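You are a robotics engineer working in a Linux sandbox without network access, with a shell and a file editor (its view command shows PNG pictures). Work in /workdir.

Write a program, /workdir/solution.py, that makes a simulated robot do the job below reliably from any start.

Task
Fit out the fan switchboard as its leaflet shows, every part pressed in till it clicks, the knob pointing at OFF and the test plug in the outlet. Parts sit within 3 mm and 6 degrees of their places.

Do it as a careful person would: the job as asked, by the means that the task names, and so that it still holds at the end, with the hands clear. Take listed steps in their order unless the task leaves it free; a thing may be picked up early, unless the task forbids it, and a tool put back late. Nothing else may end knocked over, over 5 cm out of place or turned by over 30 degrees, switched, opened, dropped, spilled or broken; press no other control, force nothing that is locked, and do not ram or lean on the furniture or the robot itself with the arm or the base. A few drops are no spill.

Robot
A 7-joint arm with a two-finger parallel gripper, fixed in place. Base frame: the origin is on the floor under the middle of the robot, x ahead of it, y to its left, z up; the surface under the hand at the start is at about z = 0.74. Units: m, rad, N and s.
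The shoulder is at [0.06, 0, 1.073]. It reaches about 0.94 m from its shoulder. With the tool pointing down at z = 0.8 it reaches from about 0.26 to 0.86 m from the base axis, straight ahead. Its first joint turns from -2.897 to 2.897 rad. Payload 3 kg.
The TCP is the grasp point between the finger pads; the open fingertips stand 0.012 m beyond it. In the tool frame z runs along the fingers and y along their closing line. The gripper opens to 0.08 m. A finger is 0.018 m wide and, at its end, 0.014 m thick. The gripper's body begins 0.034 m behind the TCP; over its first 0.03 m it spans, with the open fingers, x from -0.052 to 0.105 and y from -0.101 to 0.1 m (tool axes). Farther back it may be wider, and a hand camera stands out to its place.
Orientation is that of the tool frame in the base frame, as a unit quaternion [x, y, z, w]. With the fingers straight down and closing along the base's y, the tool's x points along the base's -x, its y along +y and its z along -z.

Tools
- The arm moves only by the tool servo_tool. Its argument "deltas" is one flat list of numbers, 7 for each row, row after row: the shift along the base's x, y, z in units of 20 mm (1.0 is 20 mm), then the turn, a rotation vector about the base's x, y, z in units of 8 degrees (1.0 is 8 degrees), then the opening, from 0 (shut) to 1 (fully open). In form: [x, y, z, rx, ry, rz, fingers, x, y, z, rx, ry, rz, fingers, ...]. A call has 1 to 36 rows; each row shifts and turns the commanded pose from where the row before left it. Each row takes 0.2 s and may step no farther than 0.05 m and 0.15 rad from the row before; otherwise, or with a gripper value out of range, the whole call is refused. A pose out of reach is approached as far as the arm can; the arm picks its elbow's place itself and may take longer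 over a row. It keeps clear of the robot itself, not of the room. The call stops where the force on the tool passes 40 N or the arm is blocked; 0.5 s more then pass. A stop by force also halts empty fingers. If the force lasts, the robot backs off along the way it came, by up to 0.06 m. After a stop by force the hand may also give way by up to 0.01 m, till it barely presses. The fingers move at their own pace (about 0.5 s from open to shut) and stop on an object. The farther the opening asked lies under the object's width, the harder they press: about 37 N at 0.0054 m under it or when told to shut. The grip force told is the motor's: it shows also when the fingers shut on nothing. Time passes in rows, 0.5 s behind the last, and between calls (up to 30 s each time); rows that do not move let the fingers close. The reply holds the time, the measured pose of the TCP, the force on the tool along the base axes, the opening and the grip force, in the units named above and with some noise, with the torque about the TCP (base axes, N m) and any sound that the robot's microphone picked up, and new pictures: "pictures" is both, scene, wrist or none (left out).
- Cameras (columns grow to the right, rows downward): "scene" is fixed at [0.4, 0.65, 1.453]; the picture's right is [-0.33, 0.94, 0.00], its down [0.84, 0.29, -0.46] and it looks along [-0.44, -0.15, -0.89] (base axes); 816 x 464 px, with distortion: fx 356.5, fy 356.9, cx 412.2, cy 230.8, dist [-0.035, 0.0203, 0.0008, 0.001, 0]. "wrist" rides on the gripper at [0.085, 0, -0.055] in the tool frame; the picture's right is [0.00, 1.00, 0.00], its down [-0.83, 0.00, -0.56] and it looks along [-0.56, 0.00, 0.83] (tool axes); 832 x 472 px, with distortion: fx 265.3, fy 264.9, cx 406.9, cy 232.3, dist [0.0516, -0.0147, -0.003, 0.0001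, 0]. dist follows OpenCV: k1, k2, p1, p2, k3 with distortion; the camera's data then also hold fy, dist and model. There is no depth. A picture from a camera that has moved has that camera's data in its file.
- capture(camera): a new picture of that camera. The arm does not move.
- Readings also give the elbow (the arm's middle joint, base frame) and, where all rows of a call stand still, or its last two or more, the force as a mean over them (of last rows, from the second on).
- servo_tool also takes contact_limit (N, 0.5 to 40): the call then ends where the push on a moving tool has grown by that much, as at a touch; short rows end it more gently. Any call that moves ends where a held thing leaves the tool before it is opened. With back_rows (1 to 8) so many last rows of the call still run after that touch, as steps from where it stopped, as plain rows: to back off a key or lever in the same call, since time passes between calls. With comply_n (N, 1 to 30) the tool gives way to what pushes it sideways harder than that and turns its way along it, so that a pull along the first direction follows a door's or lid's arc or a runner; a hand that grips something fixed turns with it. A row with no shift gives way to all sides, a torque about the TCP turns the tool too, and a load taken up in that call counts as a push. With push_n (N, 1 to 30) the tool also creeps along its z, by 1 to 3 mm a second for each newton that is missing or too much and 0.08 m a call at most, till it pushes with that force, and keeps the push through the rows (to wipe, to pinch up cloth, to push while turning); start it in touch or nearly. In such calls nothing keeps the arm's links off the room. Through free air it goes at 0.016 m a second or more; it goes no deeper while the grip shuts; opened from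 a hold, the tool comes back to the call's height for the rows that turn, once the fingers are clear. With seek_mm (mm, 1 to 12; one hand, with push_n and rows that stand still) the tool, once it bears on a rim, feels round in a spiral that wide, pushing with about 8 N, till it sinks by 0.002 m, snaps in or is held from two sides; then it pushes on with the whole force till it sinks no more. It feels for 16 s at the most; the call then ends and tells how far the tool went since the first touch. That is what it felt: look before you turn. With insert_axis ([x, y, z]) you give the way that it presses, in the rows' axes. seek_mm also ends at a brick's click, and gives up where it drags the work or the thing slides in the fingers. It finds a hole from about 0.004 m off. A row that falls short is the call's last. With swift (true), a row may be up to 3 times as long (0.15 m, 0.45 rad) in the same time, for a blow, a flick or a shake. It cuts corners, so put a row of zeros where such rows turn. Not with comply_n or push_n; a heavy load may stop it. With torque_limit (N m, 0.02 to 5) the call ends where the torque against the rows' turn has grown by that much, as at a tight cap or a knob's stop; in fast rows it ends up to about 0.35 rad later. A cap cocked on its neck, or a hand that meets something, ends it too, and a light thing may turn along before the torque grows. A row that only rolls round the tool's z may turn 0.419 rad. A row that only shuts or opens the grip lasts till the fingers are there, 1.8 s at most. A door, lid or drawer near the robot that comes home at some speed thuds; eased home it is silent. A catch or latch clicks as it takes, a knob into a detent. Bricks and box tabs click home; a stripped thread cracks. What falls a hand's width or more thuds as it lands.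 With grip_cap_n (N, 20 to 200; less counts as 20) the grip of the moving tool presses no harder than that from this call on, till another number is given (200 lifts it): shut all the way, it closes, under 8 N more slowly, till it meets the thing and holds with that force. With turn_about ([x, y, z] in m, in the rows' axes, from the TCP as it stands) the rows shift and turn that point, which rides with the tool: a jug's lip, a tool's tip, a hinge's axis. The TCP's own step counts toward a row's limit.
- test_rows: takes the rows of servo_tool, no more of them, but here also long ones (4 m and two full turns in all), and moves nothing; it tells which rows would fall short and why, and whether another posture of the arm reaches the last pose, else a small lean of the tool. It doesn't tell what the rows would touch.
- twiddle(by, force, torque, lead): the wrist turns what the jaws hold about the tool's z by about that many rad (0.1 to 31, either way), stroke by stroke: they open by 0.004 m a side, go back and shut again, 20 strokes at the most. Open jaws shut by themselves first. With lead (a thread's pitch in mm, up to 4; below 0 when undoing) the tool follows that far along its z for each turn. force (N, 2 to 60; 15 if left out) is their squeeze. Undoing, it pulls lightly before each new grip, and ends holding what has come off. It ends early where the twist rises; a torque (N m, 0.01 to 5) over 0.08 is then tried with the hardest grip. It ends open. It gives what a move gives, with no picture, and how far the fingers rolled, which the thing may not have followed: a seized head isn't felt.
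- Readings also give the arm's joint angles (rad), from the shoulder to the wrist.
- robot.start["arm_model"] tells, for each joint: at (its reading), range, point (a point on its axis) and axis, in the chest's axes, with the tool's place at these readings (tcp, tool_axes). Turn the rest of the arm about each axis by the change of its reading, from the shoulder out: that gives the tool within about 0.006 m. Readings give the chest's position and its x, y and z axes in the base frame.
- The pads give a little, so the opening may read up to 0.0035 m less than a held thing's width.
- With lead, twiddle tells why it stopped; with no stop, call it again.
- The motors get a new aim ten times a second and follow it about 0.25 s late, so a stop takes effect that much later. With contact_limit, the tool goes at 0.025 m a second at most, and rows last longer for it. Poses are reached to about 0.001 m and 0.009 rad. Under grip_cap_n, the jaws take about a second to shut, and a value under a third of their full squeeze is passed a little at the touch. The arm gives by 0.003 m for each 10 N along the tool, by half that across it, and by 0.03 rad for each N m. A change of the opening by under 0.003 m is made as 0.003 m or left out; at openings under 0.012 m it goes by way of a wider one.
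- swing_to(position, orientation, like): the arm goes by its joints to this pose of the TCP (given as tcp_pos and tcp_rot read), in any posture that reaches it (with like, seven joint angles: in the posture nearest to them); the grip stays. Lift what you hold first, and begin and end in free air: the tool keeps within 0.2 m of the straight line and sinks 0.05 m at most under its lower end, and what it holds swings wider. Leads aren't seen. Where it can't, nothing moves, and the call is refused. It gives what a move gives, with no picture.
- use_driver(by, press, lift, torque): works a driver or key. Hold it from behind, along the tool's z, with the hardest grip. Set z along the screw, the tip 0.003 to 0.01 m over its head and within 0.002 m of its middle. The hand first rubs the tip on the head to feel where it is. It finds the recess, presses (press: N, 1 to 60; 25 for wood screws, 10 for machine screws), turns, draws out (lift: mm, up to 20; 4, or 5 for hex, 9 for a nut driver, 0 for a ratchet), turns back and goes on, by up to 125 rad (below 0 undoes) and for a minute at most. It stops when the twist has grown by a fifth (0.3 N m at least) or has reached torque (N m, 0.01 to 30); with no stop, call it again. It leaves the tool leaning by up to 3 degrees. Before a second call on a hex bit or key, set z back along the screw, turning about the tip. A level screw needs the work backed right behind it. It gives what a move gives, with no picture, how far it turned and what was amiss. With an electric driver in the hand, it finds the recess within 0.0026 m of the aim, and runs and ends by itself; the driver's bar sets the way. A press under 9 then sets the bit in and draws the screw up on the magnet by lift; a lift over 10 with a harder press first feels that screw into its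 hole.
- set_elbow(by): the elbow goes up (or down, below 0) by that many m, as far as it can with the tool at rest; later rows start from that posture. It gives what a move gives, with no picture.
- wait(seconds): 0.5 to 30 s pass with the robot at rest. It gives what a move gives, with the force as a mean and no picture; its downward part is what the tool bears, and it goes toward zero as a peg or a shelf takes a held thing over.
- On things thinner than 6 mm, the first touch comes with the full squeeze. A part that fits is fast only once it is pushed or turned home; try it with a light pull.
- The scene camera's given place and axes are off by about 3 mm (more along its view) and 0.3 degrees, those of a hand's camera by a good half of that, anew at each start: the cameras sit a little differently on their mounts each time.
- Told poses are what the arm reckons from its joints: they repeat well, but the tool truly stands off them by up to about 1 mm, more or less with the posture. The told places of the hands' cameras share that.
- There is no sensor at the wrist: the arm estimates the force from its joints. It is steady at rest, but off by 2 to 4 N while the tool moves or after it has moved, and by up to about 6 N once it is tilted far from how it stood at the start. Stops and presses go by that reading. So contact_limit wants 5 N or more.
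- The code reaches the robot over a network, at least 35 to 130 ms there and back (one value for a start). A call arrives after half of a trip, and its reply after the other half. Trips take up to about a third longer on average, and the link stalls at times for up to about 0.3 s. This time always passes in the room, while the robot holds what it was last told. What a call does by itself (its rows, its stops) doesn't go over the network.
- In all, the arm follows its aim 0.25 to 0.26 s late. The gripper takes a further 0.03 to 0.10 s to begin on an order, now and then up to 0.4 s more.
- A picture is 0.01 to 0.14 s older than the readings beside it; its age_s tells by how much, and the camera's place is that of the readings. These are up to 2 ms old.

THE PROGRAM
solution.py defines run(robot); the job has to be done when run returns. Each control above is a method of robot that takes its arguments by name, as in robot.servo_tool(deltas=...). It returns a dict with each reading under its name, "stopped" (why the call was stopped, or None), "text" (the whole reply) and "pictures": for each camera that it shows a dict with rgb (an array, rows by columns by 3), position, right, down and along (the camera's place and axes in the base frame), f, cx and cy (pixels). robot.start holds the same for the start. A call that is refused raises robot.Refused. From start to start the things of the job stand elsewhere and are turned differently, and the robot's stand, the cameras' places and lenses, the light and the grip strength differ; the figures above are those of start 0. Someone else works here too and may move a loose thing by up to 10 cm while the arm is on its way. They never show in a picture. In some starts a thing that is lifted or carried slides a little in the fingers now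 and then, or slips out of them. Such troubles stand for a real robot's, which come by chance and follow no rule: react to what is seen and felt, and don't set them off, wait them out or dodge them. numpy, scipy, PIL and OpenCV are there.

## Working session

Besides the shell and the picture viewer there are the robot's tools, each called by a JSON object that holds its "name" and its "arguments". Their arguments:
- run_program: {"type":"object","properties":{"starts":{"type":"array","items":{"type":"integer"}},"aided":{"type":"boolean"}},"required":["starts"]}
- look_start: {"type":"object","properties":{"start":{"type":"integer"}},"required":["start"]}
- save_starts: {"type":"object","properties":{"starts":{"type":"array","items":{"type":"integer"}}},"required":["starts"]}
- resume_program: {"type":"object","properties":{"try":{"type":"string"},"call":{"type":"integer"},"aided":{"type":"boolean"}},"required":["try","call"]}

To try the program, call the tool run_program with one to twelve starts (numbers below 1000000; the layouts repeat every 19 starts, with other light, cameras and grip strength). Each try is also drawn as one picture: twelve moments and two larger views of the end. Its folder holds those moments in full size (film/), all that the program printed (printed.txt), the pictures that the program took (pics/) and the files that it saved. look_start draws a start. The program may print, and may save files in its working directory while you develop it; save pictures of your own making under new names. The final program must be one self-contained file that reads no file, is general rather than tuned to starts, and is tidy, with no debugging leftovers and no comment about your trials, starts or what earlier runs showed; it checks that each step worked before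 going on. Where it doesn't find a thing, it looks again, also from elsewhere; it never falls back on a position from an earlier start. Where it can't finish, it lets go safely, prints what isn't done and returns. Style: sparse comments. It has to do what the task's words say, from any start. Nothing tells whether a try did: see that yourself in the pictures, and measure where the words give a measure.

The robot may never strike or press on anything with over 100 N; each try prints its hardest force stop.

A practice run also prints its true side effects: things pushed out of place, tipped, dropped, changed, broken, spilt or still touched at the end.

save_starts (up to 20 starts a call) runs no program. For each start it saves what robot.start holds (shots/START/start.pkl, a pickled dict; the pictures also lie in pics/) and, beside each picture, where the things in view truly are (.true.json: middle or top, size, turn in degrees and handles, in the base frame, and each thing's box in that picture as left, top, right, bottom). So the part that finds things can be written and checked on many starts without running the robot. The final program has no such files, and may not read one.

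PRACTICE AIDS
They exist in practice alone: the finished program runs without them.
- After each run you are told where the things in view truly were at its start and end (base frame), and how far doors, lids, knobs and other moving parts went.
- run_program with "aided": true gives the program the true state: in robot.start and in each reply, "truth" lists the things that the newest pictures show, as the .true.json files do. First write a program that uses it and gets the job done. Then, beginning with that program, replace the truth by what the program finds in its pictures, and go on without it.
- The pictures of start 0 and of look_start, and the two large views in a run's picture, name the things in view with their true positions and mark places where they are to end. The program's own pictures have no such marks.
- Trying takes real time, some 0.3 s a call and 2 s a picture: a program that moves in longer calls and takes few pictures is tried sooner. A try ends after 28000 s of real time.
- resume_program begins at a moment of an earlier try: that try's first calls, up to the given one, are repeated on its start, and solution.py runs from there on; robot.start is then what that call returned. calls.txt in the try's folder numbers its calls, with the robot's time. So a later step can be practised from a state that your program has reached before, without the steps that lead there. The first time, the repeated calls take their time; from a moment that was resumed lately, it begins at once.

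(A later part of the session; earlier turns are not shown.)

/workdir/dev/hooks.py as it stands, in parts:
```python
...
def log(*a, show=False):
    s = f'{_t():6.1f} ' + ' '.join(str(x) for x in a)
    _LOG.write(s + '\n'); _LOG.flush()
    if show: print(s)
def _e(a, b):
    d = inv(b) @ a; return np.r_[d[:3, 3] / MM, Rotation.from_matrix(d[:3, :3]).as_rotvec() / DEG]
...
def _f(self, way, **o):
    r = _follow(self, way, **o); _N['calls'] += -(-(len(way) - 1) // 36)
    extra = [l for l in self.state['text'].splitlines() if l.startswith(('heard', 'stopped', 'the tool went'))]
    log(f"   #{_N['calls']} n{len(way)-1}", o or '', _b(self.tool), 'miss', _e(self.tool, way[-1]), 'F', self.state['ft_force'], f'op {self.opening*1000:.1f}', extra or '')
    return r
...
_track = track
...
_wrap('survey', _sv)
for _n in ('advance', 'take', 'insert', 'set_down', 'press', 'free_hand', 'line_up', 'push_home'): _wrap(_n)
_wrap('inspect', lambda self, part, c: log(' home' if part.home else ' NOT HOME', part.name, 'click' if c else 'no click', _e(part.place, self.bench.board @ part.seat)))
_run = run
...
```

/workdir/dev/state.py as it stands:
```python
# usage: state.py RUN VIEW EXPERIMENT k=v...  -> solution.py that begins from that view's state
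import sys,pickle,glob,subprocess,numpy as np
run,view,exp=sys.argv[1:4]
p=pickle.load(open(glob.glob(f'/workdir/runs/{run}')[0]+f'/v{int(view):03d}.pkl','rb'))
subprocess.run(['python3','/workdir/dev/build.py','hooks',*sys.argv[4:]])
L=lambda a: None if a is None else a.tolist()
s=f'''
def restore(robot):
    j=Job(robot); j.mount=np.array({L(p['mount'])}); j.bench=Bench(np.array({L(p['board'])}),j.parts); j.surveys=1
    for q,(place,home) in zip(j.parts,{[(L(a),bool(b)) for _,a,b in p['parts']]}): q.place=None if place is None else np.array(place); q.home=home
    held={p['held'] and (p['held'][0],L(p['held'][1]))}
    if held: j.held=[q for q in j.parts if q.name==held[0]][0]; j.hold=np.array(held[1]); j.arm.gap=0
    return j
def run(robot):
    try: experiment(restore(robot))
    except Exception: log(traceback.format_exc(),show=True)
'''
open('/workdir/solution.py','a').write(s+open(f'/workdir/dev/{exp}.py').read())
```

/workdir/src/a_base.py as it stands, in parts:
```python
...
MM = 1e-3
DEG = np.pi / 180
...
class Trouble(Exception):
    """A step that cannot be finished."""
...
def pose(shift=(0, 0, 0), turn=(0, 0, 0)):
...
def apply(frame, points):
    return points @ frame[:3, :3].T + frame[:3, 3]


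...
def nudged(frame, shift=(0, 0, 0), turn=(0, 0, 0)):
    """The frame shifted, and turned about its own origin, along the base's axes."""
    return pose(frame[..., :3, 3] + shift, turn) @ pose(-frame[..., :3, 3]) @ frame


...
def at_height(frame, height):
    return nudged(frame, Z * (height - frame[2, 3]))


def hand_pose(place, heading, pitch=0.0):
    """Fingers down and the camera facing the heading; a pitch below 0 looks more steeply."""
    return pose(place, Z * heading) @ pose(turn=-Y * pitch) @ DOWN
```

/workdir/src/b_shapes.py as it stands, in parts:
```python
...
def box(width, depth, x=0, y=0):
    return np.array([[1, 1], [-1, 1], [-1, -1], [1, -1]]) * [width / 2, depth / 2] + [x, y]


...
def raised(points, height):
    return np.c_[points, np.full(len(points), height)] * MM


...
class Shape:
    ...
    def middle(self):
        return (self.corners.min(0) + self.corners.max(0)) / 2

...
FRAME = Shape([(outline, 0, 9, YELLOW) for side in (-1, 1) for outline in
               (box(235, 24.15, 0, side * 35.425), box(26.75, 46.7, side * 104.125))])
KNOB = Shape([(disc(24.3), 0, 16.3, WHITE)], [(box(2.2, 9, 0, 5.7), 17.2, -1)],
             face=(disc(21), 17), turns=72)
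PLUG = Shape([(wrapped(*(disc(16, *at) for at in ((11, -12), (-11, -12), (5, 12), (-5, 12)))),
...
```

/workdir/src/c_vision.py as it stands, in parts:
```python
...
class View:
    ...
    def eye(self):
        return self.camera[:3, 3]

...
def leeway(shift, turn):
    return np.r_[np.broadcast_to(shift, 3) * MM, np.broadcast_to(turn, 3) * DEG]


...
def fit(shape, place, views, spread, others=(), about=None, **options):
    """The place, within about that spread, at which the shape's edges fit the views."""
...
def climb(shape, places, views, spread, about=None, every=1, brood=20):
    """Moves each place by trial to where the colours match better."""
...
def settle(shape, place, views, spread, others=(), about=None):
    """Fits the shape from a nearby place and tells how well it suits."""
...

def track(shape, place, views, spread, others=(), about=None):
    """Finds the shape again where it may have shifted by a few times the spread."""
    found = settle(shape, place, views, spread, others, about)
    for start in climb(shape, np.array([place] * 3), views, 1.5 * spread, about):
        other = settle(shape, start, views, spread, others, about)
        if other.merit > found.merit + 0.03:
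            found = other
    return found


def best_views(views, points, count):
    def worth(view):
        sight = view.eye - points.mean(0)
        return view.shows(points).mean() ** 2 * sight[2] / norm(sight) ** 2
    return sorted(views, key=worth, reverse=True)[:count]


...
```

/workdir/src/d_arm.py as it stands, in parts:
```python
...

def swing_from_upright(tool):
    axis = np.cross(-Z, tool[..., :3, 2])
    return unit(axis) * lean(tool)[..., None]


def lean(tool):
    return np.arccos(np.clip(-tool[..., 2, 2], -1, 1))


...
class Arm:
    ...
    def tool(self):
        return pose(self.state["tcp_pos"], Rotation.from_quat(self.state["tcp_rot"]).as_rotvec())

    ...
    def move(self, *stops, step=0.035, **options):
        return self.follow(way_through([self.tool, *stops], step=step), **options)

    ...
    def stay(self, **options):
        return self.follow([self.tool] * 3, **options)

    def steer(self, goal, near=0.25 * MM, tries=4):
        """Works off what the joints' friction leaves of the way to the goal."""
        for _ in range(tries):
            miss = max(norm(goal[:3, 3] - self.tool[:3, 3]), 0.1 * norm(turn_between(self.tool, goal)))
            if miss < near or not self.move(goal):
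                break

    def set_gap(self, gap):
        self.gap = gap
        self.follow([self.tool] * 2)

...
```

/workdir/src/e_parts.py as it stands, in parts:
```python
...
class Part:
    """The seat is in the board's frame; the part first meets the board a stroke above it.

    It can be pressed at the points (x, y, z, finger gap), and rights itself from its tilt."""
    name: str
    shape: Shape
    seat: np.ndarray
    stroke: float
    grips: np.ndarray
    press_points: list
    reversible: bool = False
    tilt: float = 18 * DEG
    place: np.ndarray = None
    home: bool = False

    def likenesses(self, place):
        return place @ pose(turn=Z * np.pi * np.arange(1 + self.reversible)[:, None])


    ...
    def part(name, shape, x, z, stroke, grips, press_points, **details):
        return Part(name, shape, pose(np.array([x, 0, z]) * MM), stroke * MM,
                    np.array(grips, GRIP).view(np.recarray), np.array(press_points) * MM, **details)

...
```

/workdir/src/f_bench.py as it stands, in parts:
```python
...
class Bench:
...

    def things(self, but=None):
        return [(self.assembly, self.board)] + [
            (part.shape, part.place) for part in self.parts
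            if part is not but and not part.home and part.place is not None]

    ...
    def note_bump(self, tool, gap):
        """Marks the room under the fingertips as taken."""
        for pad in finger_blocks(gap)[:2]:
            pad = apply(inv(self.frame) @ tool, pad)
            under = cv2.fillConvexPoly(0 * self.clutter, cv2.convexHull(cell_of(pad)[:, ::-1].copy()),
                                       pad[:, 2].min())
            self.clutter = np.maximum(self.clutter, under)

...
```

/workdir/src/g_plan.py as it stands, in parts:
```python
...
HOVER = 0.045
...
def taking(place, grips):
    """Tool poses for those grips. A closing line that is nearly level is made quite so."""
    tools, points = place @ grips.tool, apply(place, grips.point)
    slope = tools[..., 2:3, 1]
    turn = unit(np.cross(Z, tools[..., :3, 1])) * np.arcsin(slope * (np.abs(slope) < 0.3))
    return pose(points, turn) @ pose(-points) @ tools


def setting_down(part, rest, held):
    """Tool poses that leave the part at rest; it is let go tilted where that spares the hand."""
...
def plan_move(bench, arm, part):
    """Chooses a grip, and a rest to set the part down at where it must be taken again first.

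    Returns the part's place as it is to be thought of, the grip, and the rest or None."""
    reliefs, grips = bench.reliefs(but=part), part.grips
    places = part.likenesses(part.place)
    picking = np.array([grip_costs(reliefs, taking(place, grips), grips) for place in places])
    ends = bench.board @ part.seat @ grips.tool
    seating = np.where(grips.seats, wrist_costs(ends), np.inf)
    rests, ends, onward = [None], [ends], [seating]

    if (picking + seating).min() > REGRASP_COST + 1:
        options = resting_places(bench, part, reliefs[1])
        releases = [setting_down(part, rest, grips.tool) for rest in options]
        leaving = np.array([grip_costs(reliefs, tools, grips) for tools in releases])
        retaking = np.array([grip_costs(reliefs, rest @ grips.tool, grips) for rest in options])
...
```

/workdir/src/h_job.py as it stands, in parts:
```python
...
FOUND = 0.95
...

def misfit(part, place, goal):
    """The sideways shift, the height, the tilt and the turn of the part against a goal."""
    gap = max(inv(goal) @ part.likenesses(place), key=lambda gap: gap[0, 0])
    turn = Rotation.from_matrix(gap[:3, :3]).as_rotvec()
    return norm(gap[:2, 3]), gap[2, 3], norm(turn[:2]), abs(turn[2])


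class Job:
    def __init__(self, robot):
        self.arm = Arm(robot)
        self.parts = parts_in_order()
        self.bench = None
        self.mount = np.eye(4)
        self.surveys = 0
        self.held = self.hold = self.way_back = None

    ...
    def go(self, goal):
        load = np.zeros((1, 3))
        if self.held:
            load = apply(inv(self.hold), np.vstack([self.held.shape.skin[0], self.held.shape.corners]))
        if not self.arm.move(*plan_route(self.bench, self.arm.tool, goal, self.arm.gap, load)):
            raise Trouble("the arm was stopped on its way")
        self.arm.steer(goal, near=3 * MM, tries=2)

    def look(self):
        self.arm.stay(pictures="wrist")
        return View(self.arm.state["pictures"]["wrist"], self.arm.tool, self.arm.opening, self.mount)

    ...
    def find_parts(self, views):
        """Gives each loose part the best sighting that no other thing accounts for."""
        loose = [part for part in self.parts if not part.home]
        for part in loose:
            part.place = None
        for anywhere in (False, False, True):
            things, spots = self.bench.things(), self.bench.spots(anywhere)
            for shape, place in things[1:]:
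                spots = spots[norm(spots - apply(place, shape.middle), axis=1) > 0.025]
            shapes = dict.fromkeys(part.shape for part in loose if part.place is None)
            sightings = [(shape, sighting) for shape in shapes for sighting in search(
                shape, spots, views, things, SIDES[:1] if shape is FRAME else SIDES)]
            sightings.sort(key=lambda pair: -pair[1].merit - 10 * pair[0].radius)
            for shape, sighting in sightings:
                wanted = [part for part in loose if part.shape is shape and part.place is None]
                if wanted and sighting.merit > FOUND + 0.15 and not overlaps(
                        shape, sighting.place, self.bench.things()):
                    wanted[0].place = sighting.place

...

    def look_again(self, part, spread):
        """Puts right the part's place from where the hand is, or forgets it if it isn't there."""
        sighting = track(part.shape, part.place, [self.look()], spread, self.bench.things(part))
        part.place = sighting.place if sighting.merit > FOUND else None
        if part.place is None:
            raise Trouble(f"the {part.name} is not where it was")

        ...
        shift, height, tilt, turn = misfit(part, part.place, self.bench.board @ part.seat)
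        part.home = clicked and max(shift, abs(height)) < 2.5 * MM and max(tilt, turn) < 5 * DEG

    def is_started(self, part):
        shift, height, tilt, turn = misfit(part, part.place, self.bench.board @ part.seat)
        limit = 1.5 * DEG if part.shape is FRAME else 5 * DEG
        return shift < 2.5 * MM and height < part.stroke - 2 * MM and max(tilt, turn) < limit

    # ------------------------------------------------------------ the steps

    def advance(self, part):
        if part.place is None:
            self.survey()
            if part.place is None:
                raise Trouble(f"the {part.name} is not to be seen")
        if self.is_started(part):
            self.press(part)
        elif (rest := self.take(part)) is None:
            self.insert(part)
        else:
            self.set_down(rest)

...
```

{"name": "resume_program", "arguments": {"try": "013_start9", "call": 175, "aided": true}}

```text
start 9: the program ran to its end; ended at 424 s after 70 calls; force stops 0; side effects: sb cover is still touched; picture: runs/015_start9/film.png
truly, at the start (base frame, m): black fuse module middle [0.215, 0.359, 0.758], turned 98.0 degrees; red lamp module middle [0.19, 0.439, 0.755], turned -136.0 degrees; white switch module middle [0.27, 0.404, 0.756], turned 28.0 degrees; grey regulator module middle [0.339, 0.299, 0.759], turned 156.0 degrees; white switch module middle [0.057, 0.495, 0.756], turned 14.0 degrees; white outlet module middle [0.209, 0.625, 0.754], turned -145.0 degrees; cover frame middle [0.381, 0.599, 0.745], turned -49.0 degrees; speed knob middle [0.156, 0.49, 0.749], turned -174.0 degrees; orange test plug middle [0.491, 0.376, 0.761], turned -108.0 degrees; yellow scrap tray middle [0.042, 0.658, 0.752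], turned -45.0 degrees; white grille middle [-0.088, 0.774, 0.822], turned -45.0 degrees; red spinner nut middle [-0.088, 0.774, 0.815], turned -45.0 degrees
truly, at the end (base frame, m): black fuse module middle [0.263, 0.537, 0.78], turned 135.0 degrees; red lamp module middle [0.279, 0.521, 0.778], turned -45.0 degrees; white switch module middle [0.294, 0.504, 0.778], turned 135.0 degrees; grey regulator module middle [0.318, 0.481, 0.782], turned -45.0 degrees; white switch module middle [0.342, 0.457, 0.778], turned -45.0 degrees; white outlet module middle [0.366, 0.433, 0.777], turned -45.0 degrees; cover frame middle [0.318, 0.484, 0.813], turned 134.0 degrees; speed knob middle [0.156, 0.49, 0.749], turned -174.0 degrees; orange test plug middle [0.491, 0.376, 0.761], turned -108.0 degrees; red t-shirt middle [0.58, 0.215, 0.757], its own corners (two of the hem, then the upper outer ends) [[0.689, 0.241, 0.757], [0.545, 0.302, 0.753], [0.418, 0.128, 0.761], [0.514, 0.095, 0.784]], the middle of its top edge [0.575, 0.154, 0.741], 36% lying open; switchboard leaflet middle [0.508, 0.736, 0.873], turned -46.0 degrees; yellow scrap tray middle [0.042, 0.658, 0.752], turned -45.0 degrees; cracked impeller middle [0.161, 0.787, 0.756], turned -45.0 degrees
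seek e[-0.6 -0.5  0.3] slid[-1.   0.   0.4 -0.1 -0.2 -0.1] | z[7.0, 23.0] tilt1 tcp8.1 F[-0.7, -1.4, -0.2] | z[7.0, 23.0] tilt1 tcp8.1 F[-0.9, -1.1, 3.6]
wiggle e[-0.6 -0.5  0.3] slid[ 0.2 -0.  -0.5 -0.2  0.3  0.1] | z[7.0, 18.0] tilt0 tcp7.9 F[-1.1, -4.9, 4.5]
seek e[-1.1  0.3  0.2] slid[-0.2 -0.  -0.  -0.  -0.   0. ] | z[6.0, 30.0] tilt3 tcp6.9 F[-2.0, -0.2, 0.7] | z[6.0, 30.0] tilt3 tcp6.9 F[-0.4, 0.0, 3.4]
wiggle e[-1.1  0.3  0.2] slid[-0.  -0.2  0.4 -0.2  0.2 -0.1] | z[7.0, 19.0] tilt0 tcp8.7 F[-2.1, -4.1, 2.8]
seek e[-0.8 -1.2 -0.2] slid[ 0.2 -0.1 -0.3 -0.   0.1 -0.1] | z[7.0, 22.0] tilt1 tcp7.9 F[-0.8, 0.3, 1.1] | z[7.0, 22.0] tilt1 tcp7.8 F[-0.6, 0.3, 2.9]
wiggle e[-0.8 -1.2 -0.2] slid[-0.1  0.   0.1  0.3 -0.1  0.7] | z[11.0, 23.0] tilt1 tcp10.9 F[-3.5, -1.8, 10.5]
seek e[ 0.4  0.2 -0.3] slid[-0.2  0.2  0.1 -0.3  0.1  0.1] | z[7.0, 23.0] tilt1 tcp7.7 F[-1.1, -1.5, 1.4] | z[7.0, 23.0] tilt1 tcp7.7 F[-1.0, -0.3, 3.4]
wiggle e[ 0.4  0.2 -0.3] slid[-0.1  0.3  0.2 -0.2  0.3 -0.3] | z[8.0, 26.0] tilt2 tcp9.1 F[-2.2, -4.7, 6.6]
seek e[-0.2  0.4 -0.1] slid[-0.4 -0.6  0.2 -1.   1.5 -0.1] | z[8.0, 25.0] tilt2 tcp8.8 F[0.4, -0.7, 0.6] | z[8.0, 25.0] tilt2 tcp8.7 F[-0.3, -1.1, 2.9]
wiggle e[-0.2  0.4 -0.1] slid[0.2 0.1 0.  0.7 1.9 0.4] | z[10.0, 26.0] tilt1 tcp11.5 F[-0.8, -2.0, 12.9]
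```

```bash
cd /workdir && python3 - <<'E'
s=open('src/d_arm.py').read()
a=s.index('    def steer('); b=s.index('    def set_gap')
s=s[:a]+'''    def push_until_click(self):
        """Pushes down a step at a time, up to a firm push, and eases off again."""
        clicks = self.clicks
        for _ in range(14):
            if self.clicks > clicks or self.push > 29 or not self.shift(-Z * 2.5 * MM):
                break
        if self.push > 3:
            self.shift(Z * self.push / STIFFNESS)

'''+s[b:]
s=s.replace('def swing_from_upright','STIFFNESS = 3000.0\n\n\ndef swing_from_upright',1)
open('src/d_arm.py','w').write(s)

s=open('src/c_vision.py').read()
a=s.index('def track('); b=s.index('def best_views')
s=s[:a]+'''def track(shape, place, views, likely, possible, others=(), about=None):
    """Finds the shape again: within the likely spread, unless a farther place is clearly better."""
    near = settle(shape, place, views, likely, others, about)
    starts = [place, *climb(shape, np.array([place] * 3), views, possible, about)]
    far = max((settle(shape, start, views, possible, others, about) for start in starts),
              key=lambda sighting: sighting.merit)
    return far if far.merit > near.merit + 0.12 else near


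'''+s[b:]
open('src/c_vision.py','w').write(s)
s=open('src/b_shapes.py').read()
s=s.replace('turns=72','turns=180')
open('src/b_shapes.py','w').write(s)
s=open('src/e_parts.py').read()
s=s.replace('''    home: bool = False

    def likenesses(self, place):
        return place @ pose(turn=Z * np.pi * np.arange(1 + self.reversible)[:, None])
''','''    pressed: bool = False
    home: bool = False

    def likenesses(self, place):
        return place @ pose(turn=Z * np.pi * np.arange(1 + self.reversible)[:, None])

    def seen_from(self, goal):
        return max(inv(goal) @ self.likenesses(self.place), key=lambda offset: offset[0, 0])

    def misfit(self, goal):
        """The sideways shift, the rise of the highest corner and the turn against that place."""
        offset = self.seen_from(goal)
        moves = apply(offset, self.shape.corners) - self.shape.corners
        return (norm(moves.mean(0)[:2]), moves[:, 2].max(),
                norm(Rotation.from_matrix(offset[:3, :3]).as_rotvec()))
''')
open('src/e_parts.py','w').write(s)
s=open('src/f_bench.py').read()
s=s.replace('''    def things(self, but=None):''','''    def seat(self, part):
        return self.board @ part.seat

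    def things(self, but=None):''')
open('src/f_bench.py','w').write(s)
s=open('src/g_plan.py').read()
s=s.replace('bench.board @ part.seat @ grips.tool','bench.seat(part) @ grips.tool')
open('src/g_plan.py','w').write(s)

s=open('src/h_job.py').read()
a=s.index('def misfit('); b=s.index('class Job')
s=s[:a]+s[b:]
s=s.replace('''        self.arm.steer(goal, near=3 * MM, tries=2)
''','''        if norm((self.arm.tool - goal)[:3, 3]) > 3 * MM:
            self.arm.move(goal)
''')
s=s.replace('''            sightings.sort(key=''','''            if loose[0].place is None:
                sightings.append((loose[0].shape, self.find_in_seat(loose[0], views)))
            sightings.sort(key=''') if False else s
a=s.index('    def look_again('); b=s.index('    # ------------------------------------------------------------ the steps')
s=s[:a]+'''    def look_again(self, part, likely):
        """Puts right the part's place from where the hand is, or forgets it if it isn't there."""
        sighting = track(part.shape, part.place, [self.look()], likely, leeway(4, 5),
                         self.bench.things(part))
        part.place = sighting.place if sighting.merit > FOUND else None
        if part.place is None:
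            raise Trouble(f"the {part.name} is not where it was")

    def look_in_hand(self):
        view = self.look()
        self.check_hold()
        sighting = track(self.held.shape, view.tool @ inv(self.hold), [view],
                         leeway([1.5, 1, 0.7], [0.25, 0.25, 0.3]), leeway([4, 1, 4], [1.5, 8, 1.5]),
                         about=view.tool)
        if sighting.merit < FOUND:
            raise Trouble(f"the {self.held.name} cannot be made out in the fingers")
        self.hold = inv(sighting.place) @ view.tool
        return view

    # ------------------------------------------------------------ handling

    def check_hold(self):
        if self.arm.opening < 0.012:
            raise Trouble(f"the {self.held.name} has left the fingers")

    def take(self, part):
        """Picks the part up; returns where it is to be set down, or None for its seat."""
        for _ in range(3):
            planned, grip, rest = plan_move(self.bench, self.arm, part)
            part.place, self.arm.gap = planned, grip.gap
            self.go(nudged(taking(planned, grip), Z * HOVER))
            self.look_again(part, leeway([2, 2, 0.7], [0.4, 0.4, 2]))
            shift, rise, turn = part.misfit(planned)
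            if max(shift, abs(rise)) < 3 * MM and turn < 6 * DEG:
                break
        grasp = taking(part.place, grip)
        if not self.arm.move(nudged(grasp, Z * (HOVER - 0.01)), grasp, contact_limit=8):
            self.bench.note_bump(self.arm.tool, grip.gap)
            raise Trouble(f"the fingers met something on the way to the {part.name}")
        self.arm.set_gap(0)
        self.held, self.hold, self.way_back, part.place = part, grip.tool, grasp, None
        if not -4 * MM < self.arm.opening - grip.width < 2 * MM:
            raise Trouble(f"the fingers did not get hold of the {part.name}")
        self.arm.shift(Z * HOVER, step=0.015)
        self.check_hold()
        return rest

    def let_go(self, slack):
        if self.arm.opening > 0.012:
            self.held.place = self.arm.tool @ inv(self.hold)
        self.held = None
        self.arm.set_gap(self.arm.opening + slack)
        self.arm.shift(Z * HOVER, step=0.015)

    def lower_and_let_go(self, release):
        self.arm.move(release, contact_limit=6)
        self.let_go(slack=8 * MM)

    def set_down(self, rest):
        self.go(nudged(setting_down(self.held, rest, self.hold[None])[0], Z * 0.025))
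        self.look_in_hand()
        self.lower_and_let_go(setting_down(self.held, rest, self.hold[None])[0])

    def line_up(self, part):
        """Brings the held part just over its seat, going by one picture of both.

        Returns the tool's pose for the seated part."""
        view = self.look_in_hand()
        board, agreement = fit(self.bench.assembly, self.bench.board, [view],
                               leeway([1, 1, 0.5], [0.1, 0.1, 0.3]),
                               [(part.shape, view.tool @ inv(self.hold))])
        if agreement < 0.3:
            raise Trouble("the switchboard is not where it was")
        seated = board @ part.seat @ self.hold
        if lean(seated) > 14 * DEG:
            raise Trouble(f"the {part.name} has turned in the fingers")
        self.arm.move(at_height(seated, view.tool[2, 3]), nudged(seated, Z * (part.stroke + 3 * MM)),
                      step=0.012)
        return seated

    def feel_in(self, part):
        """Feels for the seat with the held part and pushes it in; tells whether it entered."""
        seated, clicks = self.line_up(part), self.arm.clicks
        self.arm.stay(push_n=26, seek_mm=3, insert_axis=[0, 0, -1])
        self.check_hold()
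        if (self.arm.tool - seated)[2, 3] > part.stroke - 3 * MM:
            self.arm.move(nudged(seated, Z * (part.stroke + 0.02)))
            return False
        if self.arm.clicks == clicks:
            self.arm.push_until_click()
        part.pressed = self.arm.clicks > clicks
        return True

    def insert(self, part):
        self.go(nudged(self.bench.seat(part) @ self.hold, Z * (part.stroke + 0.02)))
        if part.shape is FRAME:
            self.arm.move(nudged(self.line_up(part), Z * (part.stroke - 3 * MM)), contact_limit=6)
        elif not any(self.feel_in(part) for _ in range(3)):
            raise Trouble(f"the {part.name} does not go in")
        self.let_go(slack=5 * MM)
        self.inspect(part)

    def press(self, part):
        clicks = self.arm.clicks
        for x, y, z, gap in part.press_points:
            touch = self.bench.seat(part) @ hand_pose((x, y, z + 0.012), np.pi)
            self.arm.gap = gap
            self.go(nudged(touch, Z * (part.stroke + 0.012)))
            self.arm.move(touch, contact_limit=8)
            if self.arm.clicks == clicks:
                self.arm.push_until_click()
            self.arm.shift(Z * HOVER)
            if self.arm.clicks > clicks:
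                part.pressed = True
                break
        self.arm.gap = 0.07
        self.inspect(part)

    def ease_frame_down(self, part):
        """Slides the frame, with both fingertips, off the modules' edges where it rides on them."""
        seat, ways, tried = self.bench.seat(part), np.array([X, -X, Y, -Y]), np.zeros(4)
        for _ in range(4):
            offset, corners = part.seen_from(seat), raised(box(180, 45), 0)
            moves = apply(offset, corners) - corners
            slide = moves[moves[:, 2] > moves[:, 2].max() - 3 * MM].mean(0)
            choice = np.argmax(ways @ (offset[2, :3] / DEG - 3 * slide / MM) - 8 * tried)
            tried[choice] += 1
            way = ways[choice]
            touch = hand_pose(Z * 16.5 * MM - way * ((part.shape.corners @ way).max() + 9 * MM),
                              np.pi if way[0] else np.pi / 2)
            beside, beyond = (seat @ nudged(touch, way * by * MM) for by in (-8, 2))
            self.arm.gap = 0.07 if way[1] else 0.05
            self.go(nudged(beside, Z * 0.025))
            if self.arm.move(beside, contact_limit=8):
                self.arm.move(beyond, step=3 * MM, contact_limit=10)
            self.arm.move(at_height(beside, self.arm.tool[2, 3]), nudged(beside, Z * HOVER))
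            self.inspect(part)
            if self.is_started(part):
                return

    def inspect(self, part):
        """Looks how the part sits; it is home once it has clicked and is seen in its place."""
        if part.pressed:
            part.place = self.bench.seat(part)
        self.look_again(part, leeway([0.7, 0.7, 2], 0.7) if part.pressed else leeway(3, 5))
        shift, rise, turn = part.misfit(self.bench.seat(part))
        part.home = part.pressed and max(shift, abs(rise)) < 2.5 * MM and turn < 5 * DEG

    def is_started(self, part):
        shift, rise, turn = part.misfit(self.bench.seat(part))
        return shift < 2.5 * MM and rise < part.stroke - 2.5 * MM and turn < 6 * DEG

    def rides_on_modules(self, part):
        shift, rise, turn = part.misfit(self.bench.seat(part))
        return part.shape is FRAME and shift < 5 * MM and turn < 12 * DEG and not self.is_started(part)

'''+s[b:]
s=s.replace('''        if self.is_started(part):
            self.press(part)
        elif''','''        if self.rides_on_modules(part):
            self.ease_frame_down(part)
        if self.is_started(part):
            self.press(part)
        elif''')
open('src/h_job.py','w').write(s)

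s=open('dev/hooks.py').read()
s=s.replace('''def track(shape, place, views, spread, others=(), about=None):
    s = _track(shape, place, views, spread, others, about)
''','''def track(shape, place, views, likely, possible, others=(), about=None):
    s = _track(shape, place, views, likely, possible, others, about)
''')
s=s.replace("'line_up', 'push_home')","'line_up', 'ease_frame_down')")
s=s.replace("lambda self, part, c: log(' home' if part.home else ' NOT HOME', part.name, 'click' if c else 'no click', _e(part.place, self.bench.board @ part.seat))","lambda self, part: log(' home' if part.home else ' NOT HOME', part.name, 'click' if part.pressed else 'no click', _e(part.seen_from(self.bench.seat(part)), np.eye(4)))")
s=s.replace("extra = [l for l in","extra = [l[:60] for l in")
open('dev/hooks.py','w').write(s)
E
python3 dev/build.py hooks SKIP=6
```

```text
(no output)
```

{"name": "resume_program", "arguments": {"try": "013_start9", "call": 166}}

```text
start 9: the program ran to its end; ended at 602 s after 190 calls; force stops 0; side effects: none; picture: runs/016_start9/film.png
truly, at the start (base frame, m): black fuse module middle [0.215, 0.359, 0.758], turned 98.0 degrees; red lamp module middle [0.19, 0.439, 0.755], turned -136.0 degrees; white switch module middle [0.27, 0.404, 0.756], turned 28.0 degrees; grey regulator module middle [0.339, 0.299, 0.759], turned 156.0 degrees; white switch module middle [0.057, 0.495, 0.756], turned 14.0 degrees; white outlet module middle [0.209, 0.625, 0.754], turned -145.0 degrees; cover frame middle [0.381, 0.599, 0.745], turned -49.0 degrees; speed knob middle [0.156, 0.49, 0.749], turned -174.0 degrees; orange test plug middle [0.491, 0.376, 0.761], turned -108.0 degrees; yellow scrap tray middle [0.042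, 0.658, 0.752], turned -45.0 degrees; white grille middle [-0.088, 0.774, 0.822], turned -45.0 degrees; red spinner nut middle [-0.088, 0.774, 0.815], turned -45.0 degrees
truly, at the end (base frame, m): black fuse module middle [0.263, 0.537, 0.78], turned 135.0 degrees; red lamp module middle [0.279, 0.521, 0.778], turned -45.0 degrees; white switch module middle [0.294, 0.504, 0.778], turned 135.0 degrees; grey regulator module middle [0.318, 0.481, 0.782], turned -45.0 degrees; white switch module middle [0.342, 0.457, 0.778], turned -45.0 degrees; white outlet module middle [0.366, 0.433, 0.777], turned -45.0 degrees; cover frame middle [0.318, 0.481, 0.785], turned -45.0 degrees; speed knob middle [0.318, 0.481, 0.8], turned -50.0 degrees; orange test plug middle [0.367, 0.434, 0.796], turned -45.0 degrees; switchboard leaflet middle [0.508, 0.736, 0.873], turned -46.0 degrees; red t-shirt middle [0.58, 0.215, 0.757], its own corners (two of the hem, then the upper outer ends) [[0.689, 0.241, 0.757], [0.545, 0.302, 0.753], [0.418, 0.128, 0.761], [0.514, 0.095, 0.784]], the middle of its top edge [0.575, 0.154, 0.741], 36% lying open; yellow scrap tray middle [0.042, 0.658, 0.752], turned -45.0 degrees
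 295.6 TROUBLE the fuse is not to be seen
 333.1 TROUBLE the lamp is not to be seen
 369.5 TROUBLE the first switch is not to be seen
 404.5 TROUBLE the second switch is not to be seen
 442.0 TROUBLE the regulator is not to be seen
 479.6 TROUBLE the outlet is not to be seen
All parts have clicked home.
 602.0 end {'calls': 190, 'views': 56}
```

```bash
cd /workdir && awk '/advance cover/{f=1} f' runs/016_start9/log.txt | grep -v "pictures" | cut -c1-250 | head -100; grep "knob \[" runs/016_start9/log.txt
```

```text
 479.6 advance cover frame (call 128)
 479.6 take cover frame (call 128)
 479.6  plan cover frame grip [-104.1    0.   -16.5    0.     0.    90. ] gap 40 rest None 0.1s
 501.4    #130 n20  [-143.1  134.3   21.2  123.3 -131.1    0.7] miss [ 0.2  0.2 -0.1  0.1  0.2 -0.1] F [-0.7, -1.6, 0.5] op 39.6 
 502.4   view 44
 502.4   track [-39.5 128.5 -37.6  -0.1   1.2 176.6] moved [ 0.7 -0.5  2.7  0.7  0.   0.1] e0.80 c0.95 m0.00
 502.4  plan cover frame grip [-104.1    0.   -16.5    0.     0.   -90. ] gap 40 rest None 0.1s
 505.9    #133 n8  [  63.8  122.6   23.8  123.  -130.8    1. ] miss [-0.1  0.5  0.2 -0.  -0.   0.1] F [-1.3, -1.0, 0.4] op 39.6 
 507.6   view 45
 507.6   track [-39.5 129.5 -38.5  -0.1  -0.1  -3.5] moved [-0.1  1.  -0.9  0.7 -0.  -0.1] e0.79 c0.95 m0.00
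 510.5    #135 n4 {'contact_limit': 8} [  64.7  122.8  -21.7 -123.1  130.9   -0.9] miss [ 0.2 -0.4 -0.2  0.4  0.1 -0. ] F [-0.9, -1.2, 1.3] op 39.6 
 511.5    #136 n1  [  63.8  122.7  -21.9 -123.1  130.9   -0.9] miss [ 0.1  0.9  0.2  0.  -0.  -0. ] F [-0.1, -1.5, 0.9] op 26.2 
 513.0    #137 n4  [  64.1  122.7   23.1 -123.   130.8   -1. ] miss [ 0.  -0.5  0.   0.1 -0.1  0. ] F [-0.5, -1.1, -0.4] op 26.2 
 513.0 insert cover frame (call 137)
 515.0    #138 n6  [ 104.1   -0.    47.3  127.1 -127.3   -0.2] miss [ 0.1 -0.1  0.2 -0.2  0.   0.1] F [-0.3, -1.4, -0.4] op 26.2 
 515.0 line_up cover frame (call 138)
 516.0   view 46
 516.0   track [-0.6  1.3 31.8  0.4  0.7 -0.1] moved [-0.2  1.   0.6  0.3  0.5 -0.1] e0.75 c0.84 m0.00
 517.6    #140 n4  [ 104.3    0.9   31.5 -127.2  127.1   -0.8] miss [-0.1 -0.7 -0.3 -0.1 -0.1  0.1] F [-1.3, -1.9, 0.0] op 26.2 
 518.7    #141 n1 {'contact_limit': 6} [ 102.8    0.8   28.7 -127.2  127.1   -0.8] miss [ 0.1  0.8 -3.5 -0.1 -0.1  0.1] F [-0.4, -1.3, 0.8] op 26.2 ['stopped in row 1: the force on the tool changed by as much a']
 519.6    #142 n1  [ 103.9    1.1   28.8  127.2 -127.1    1.4] miss [-0.3 -1.1 -0.1  0.   0.5 -0. ] F [-0.2, -1.1, -0.1] op 31.2 
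 521.0    #143 n4  [ 103.5    0.5   73.8  127.2 -127.1    1.4] miss [0.6 0.3 0.  0.  0.  0. ] F [-0.3, -0.5, -0.7] op 31.2 
 521.0 inspect cover frame (call 143)
 522.0   view 47
 522.0   track [ 0.8 -0.1  9.3 -1.8 -3.2 -0.1] moved [ 2.3 -1.7 -2.6 -1.9 -3.2  0. ] e0.71 c0.84 m0.00
 522.0  NOT HOME cover frame no click [ 0.8 -0.1  9.3 -1.8 -3.2 -0.1]
 522.0 advance cover frame (call 144)
 522.0 ease_frame_down cover frame (call 144)
 524.2    #145 n6  [   0.    64.7   41.2  127.2 -127.3    0. ] miss [-0.2 -0.1  0.3 -0.1  0.1  0.1] F [-0.2, -1.6, 1.4] op 70.2 
 525.7    #146 n1 {'contact_limit': 8} [  -0.5   64.6   17.  -127.2  127.3    0.1] miss [-0.1  0.5 -0.5 -0.  -0.   0.1] F [-1.2, -1.5, 0.9] op 70.2 
 527.1    #147 n4 {'contact_limit': 10} [   0.7   55.6   17.1 -127.1  127.     0.4] miss [-1.1 -0.7 -0.6  0.  -0.4 -0. ] F [2.6, 3.5, 0.3] op 70.4 
 528.5    #148 n4  [  -0.3   63.    61.4  127.3 -127.2    0. ] miss [ 1.5  0.2  0.1 -0.1  0.1 -0. ] F [-0.2, -1.0, -0.6] op 70.2 
 528.5 inspect cover frame (call 148)
 529.5   view 48
 529.5   track [-1.6  0.6  8.1 -1.3 -3.1 -0.1] moved [-2.5  0.7 -1.   0.5  0.1 -0.1] e0.74 c0.93 m0.00
 529.5  NOT HOME cover frame no click [-1.6  0.6  8.1 -1.3 -3.1 -0.1]
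 533.1    #150 n14  [-133.5    0.7   41.6 -180.    -0.2   -0.1] miss [ 1.1 -0.7 -0.1  0.   0.1 -0.1] F [0.2, -0.9, 0.0] op 50.2 
 534.7    #151 n1 {'contact_limit': 8} [-135.3   -0.1   16.3 -180.    -0.2   -0.1] miss [-0.8  0.1  0.2  0.   0.1 -0.1] F [-0.7, -1.3, 0.1] op 50.2 
 536.1    #152 n4 {'contact_limit': 10} [-125.2   -0.1   15.9 -180.    -0.2   -0.1] miss [-0.7  0.1  0.6  0.   0.1 -0.1] F [-1.3, -0.1, -1.1] op 50.2 
 537.4    #153 n4  [-133.9   -0.8   61.7 -180.    -0.2   -0.1] miss [ 0.7  0.8 -0.2  0.   0.1 -0.1] F [-0.7, -1.6, -0.3] op 50.2 
 537.4 inspect cover frame (call 153)
 538.4   view 49
 538.4   track [ 0.1 -0.   2.8 -0.1 -0.8  0.1] moved [ 1.4 -0.5 -5.4  1.2  2.3  0.2] e0.80 c0.91 m0.00
 538.4  NOT HOME cover frame no click [ 0.1 -0.   2.8 -0.1 -0.8  0.1]
 538.4 press cover frame (call 154)
 540.5    #155 n6  [  -0.7    0.2   44.3 -180.     0.4    0.3] miss [-0.6 -0.2 -0.3  0.  -0.2  0.3] F [-0.8, -1.2, 1.2] op 60.3 
 542.1    #156 n1 {'contact_limit': 8} [ -0.3   0.3  27.8 180.   -0.4  -0.1] miss [-0.3 -0.3 -6.8 -0.  -0.1  0.3] F [-1.2, -0.8, 0.3] op 60.1 ['stopped in row 1: the force on the tool changed by as much a']
 542.9    #157 n1  [  -0.3    0.5   27.7 -179.9    0.4    0.1] miss [-0.  -0.1 -2.4  0.1 -0.  -0. ] F [-2.0, -2.5, 6.9] op 60.3 
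 543.6    #158 n1  [  -0.4    0.5   27.6 -179.9    0.4    0.1] miss [-0.1 -0.1 -2.4  0.  -0.  -0. ] F [-3.1, -4.1, 12.1] op 60.3 
 544.4    #159 n1  [ -0.5   0.6  27.5 180.   -0.4  -0.1] miss [-0.1 -0.1 -2.4 -0.1  0.   0. ] F [-4.0, -5.7, 17.0] op 60.3 
 545.2    #160 n1  [ -0.3   0.2  26.7 180.   -0.4  -0.1] miss [ 0.1  0.4 -1.7  0.   0.   0. ] F [-5.7, -8.9, 23.3] op 60.1 ['heard: snap']
 546.0    #161 n1  [ -0.3   0.2  26.7 180.   -0.4  -0.1] miss [0.  0.  7.8 0.  0.  0. ] F [-1.0, -1.1, 2.0] op 60.1 
 547.0    #162 n2  [  0.   -0.3  69.6 179.8  -0.2  -0.2] miss [ 0.5  0.5  2.1 -0.2 -0.1 -0.1] F [-1.5, -1.1, 0.2] op 60.3 
 547.0 inspect cover frame (call 162)
 548.2   view 50
 548.2   track [-0.8  0.   0.8 -1.5 -0.1 -0.1] moved [-0.8  0.   0.8 -1.5 -0.1 -0.1] e0.91 c0.92 m0.00
 548.2  home cover frame click [-0.8  0.   0.8 -1.5 -0.1 -0.1]
 548.2 advance knob (call 163)
 548.2 take knob (call 163)
 548.2  plan knob grip [  0.   0. -22.   0.   0. 160.] gap 37 rest None 0.1s
 552.7    #165 n17  [-121.5 -107.8   26.9 -104.9  146.1   -0.1] miss [ 0.   0.6  0.5 -0.1 -0.  -0.2] F [-1.0, -1.8, 0.4] op 37.2 
 553.7   view 51
 553.7   track [-120.2 -107.   -40.1    0.8   -0.7 -126.2] moved [-1.  -0.4 -0.5 -0.1 -0.   2.7] e0.85 c0.63 m0.69
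 556.5    #167 n4 {'contact_limit': 8} [-120.6 -106.8  -17.7 -108.2  143.7   -0.2] miss [-0.1  0.2 -0.4  0.  -0.  -0.2] F [-0.5, -1.0, 0.0] op 37.2 
 557.5    #168 n1  [-120.5 -106.8  -17.7 -108.2  143.7   -0.2] miss [-0.  -0.1  0.  -0.  -0.   0. ] F [-0.4, -1.0, 0.0] op 23.1 
 558.9    #169 n4  [-120.5 -107.    27.5 -108.2  143.7   -0.2] miss [ 0.2 -0.2 -0.2 -0.  -0.   0. ] F [-0.8, -1.0, 0.3] op 23.1 
 558.9 insert knob (call 169)
 563.4    #170 n19  [  -0.7    0.9   63.3 -177.3  -30.8    0.2] miss [-0.2 -1.  -0.3  0.1 -0.1  0.3] F [-1.4, -1.2, 1.3] op 23.1 
 563.4 line_up knob (call 170)
 564.3   view 52
 564.3   track [-0.6  0.7 41.6  0.   0.2  2.1] moved [-0.1 -0.2  0.2 -0.   0.1  2. ] e0.59 c0.87 m0.76
 566.0    #172 n4  [   0.6    0.1   46.3 -177.6  -28.3   -0.2] miss [ 0.4 -0.2  0.2  0.3  0.1 -0. ] F [-0.6, -1.2, 0.7] op 23.1 
 573.8    #173 n2 {'push_n': 26, 'seek_mm': 3, 'insert_axis': [0, 0, -1]} [  -0.3   -0.9   34.  -177.5  -27.5   -0.8] miss [-1.2  0.7 12.3  0.2  0.4  0.5] F [-1.6, -0.5, 2.9] op 23.1 ['the tool went since the first touch: [-0.0004, 0.0002, -0.00', 'h
 574.8    #174 n1  [  -0.3   -1.    33.9 -177.5  -27.5   -0.8] miss [ 0.   0.1  0.1  0.  -0.  -0. ] F [-0.8, -0.6, 1.1] op 27.9 
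 576.2    #175 n4  [  -0.3   -0.7   78.5 -177.4  -27.7   -0.8] miss [ 0.2 -0.2  0.4  0.  -0.  -0.1] F [0.6, -1.2, 0.6] op 27.9 
 576.2 inspect knob (call 175)
 577.1   view 53
 577.1   track [-0.4 -0.6 11.6  0.   0.1  1.9] moved [-0.4 -0.6  0.6  0.   0.1  1.9] e0.81 c0.90 m0.83
 577.1  home knob click [-0.4 -0.6  0.6  0.   0.1  1.9]
 577.1 advance test plug (call 176)
 577.1 take test plug (call 176)
 577.1  plan test plug grip [   0.    0.  -33.   -0.   -0. -180.] gap 53 rest None 0.1s
 581.0    #178 n14  [196.3  48.1  39.1 153.4 -94.    0.2] miss [ 0.1 -0.  -0.2 -0.2  0.2 -0.1] F [-1.1, -0.8, 0.2] op 53.0 
 581.9   view 54
 581.9   track [195.7  49.3 -38.2   0.1  -0.2 -62.9] moved [-1.2 -0.2  0.9  0.1 -0.2  0.1] e0.89 c0.79 m0.75
 584.8    #180 n4 {'contact_limit': 8} [ 195.6   49.3   -5.1 -153.2   93.8   -0.5] miss [ 0.  -0.1 -0.   0.3 -0.   0. ] F [-1.5, -0.5, 1.3] op 53.0 
 586.2    #181 n1  [ 195.7   49.2   -5.1 -153.2   93.8   -0.5] miss [ 0.1 -0.   0.  -0.   0.   0. ] F [-1.6, -0.4, 1.3] op 39.4 
 587.6    #182 n4  [ 195.3   48.4   39.4 -153.2   93.8   -0.5] miss [ 0.6  0.6  0.5 -0.   0.   0. ] F [-0.7, -1.0, -0.3] op 39.4 
 587.6 insert test plug (call 182)
 590.2    #183 n10  [ 67.2  -0.1  64.  179.6  -0.2  -0. ] miss [-0.2  0.1 -0.  -0.4 -0.   0.2] F [-0.6, -2.4, -0.3] op 39.4 
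 590.2 line_up test plug (call 183)
 591.2   view 55
 591.2   track [67.3 -0.4 30.6 -0.4 -0.2 -0.4] moved [ 0.  -0.4 -0.4 -0.1 -0.2 -0.2] e0.66 c0.58 m0.48
 593.0    #185 n4  [  67.5    0.9   48.8 -179.8   -0.4    0.2] miss [ 0.2 -0.8 -0.7  0.1  0.1 -0.1] F [-0.6, -2.0, 0.2] op 39.4 
 597.0    #186 n2 {'push_n': 26, 'seek_mm': 3, 'insert_axis': [0, 0, -1]} [  67.1    0.9   28.3 -179.6    0.    -0.2] miss [-0.3  0.1 20.5  0.2  0.3  0.3] F [0.5, -0.2, 0.4] op 39.4 ['the tool went since the first touch: [-0.0001, 0.0, -0.0109]', 'he
 598.0    #187 n1  [  67.1    0.9   28.1 -179.7    0.    -0.1] miss [-0.1  0.1  0.2 -0.1 -0.1  0. ] F [-0.3, -0.8, 0.4] op 44.4 
 599.4    #188 n4  [  67.4    0.7   72.5 -179.7    0.    -0.1] miss [ 0.5  0.2  0.6  0.   0.  -0. ] F [-0.2, -2.3, -1.2] op 44.4 
 599.4 inspect test plug (call 188)
 600.4   view 56
 600.4   track [66.5  0.6 -5.5 -0.1  0.6  0. ] moved [-1.   0.6  0.5 -0.1  0.6  0. ] e0.89 c0.65 m0.92
 295.6    knob [-121.  -108.5  -39.2   -0.1   -1.6 -130.7]
 333.1    knob [-121.  -108.2  -39.9   -0.3   -1.1 -131.1]
 369.5    knob [-120.8 -108.1  -39.8    0.4   -0.8 -130.5]
 404.5    knob [-120.9 -108.1  -40.1    0.3   -0.6 -130.6]
 442.0    knob [-120.7 -108.2  -39.7    0.4   -0.7 -130.9]
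 479.6    knob [-120.5 -108.   -39.6    0.9   -0.8 -128.9]
```

```bash
cd /workdir && ls && wc -l src/*.py
```

```text
data
dev
pics
runs
shots
solution.py
src
start0
v
   63 src/a_base.py
  185 src/b_shapes.py
  328 src/c_vision.py
  116 src/d_arm.py
   74 src/e_parts.py
  155 src/f_bench.py
  106 src/g_plan.py
  338 src/h_job.py
 1365 total
```

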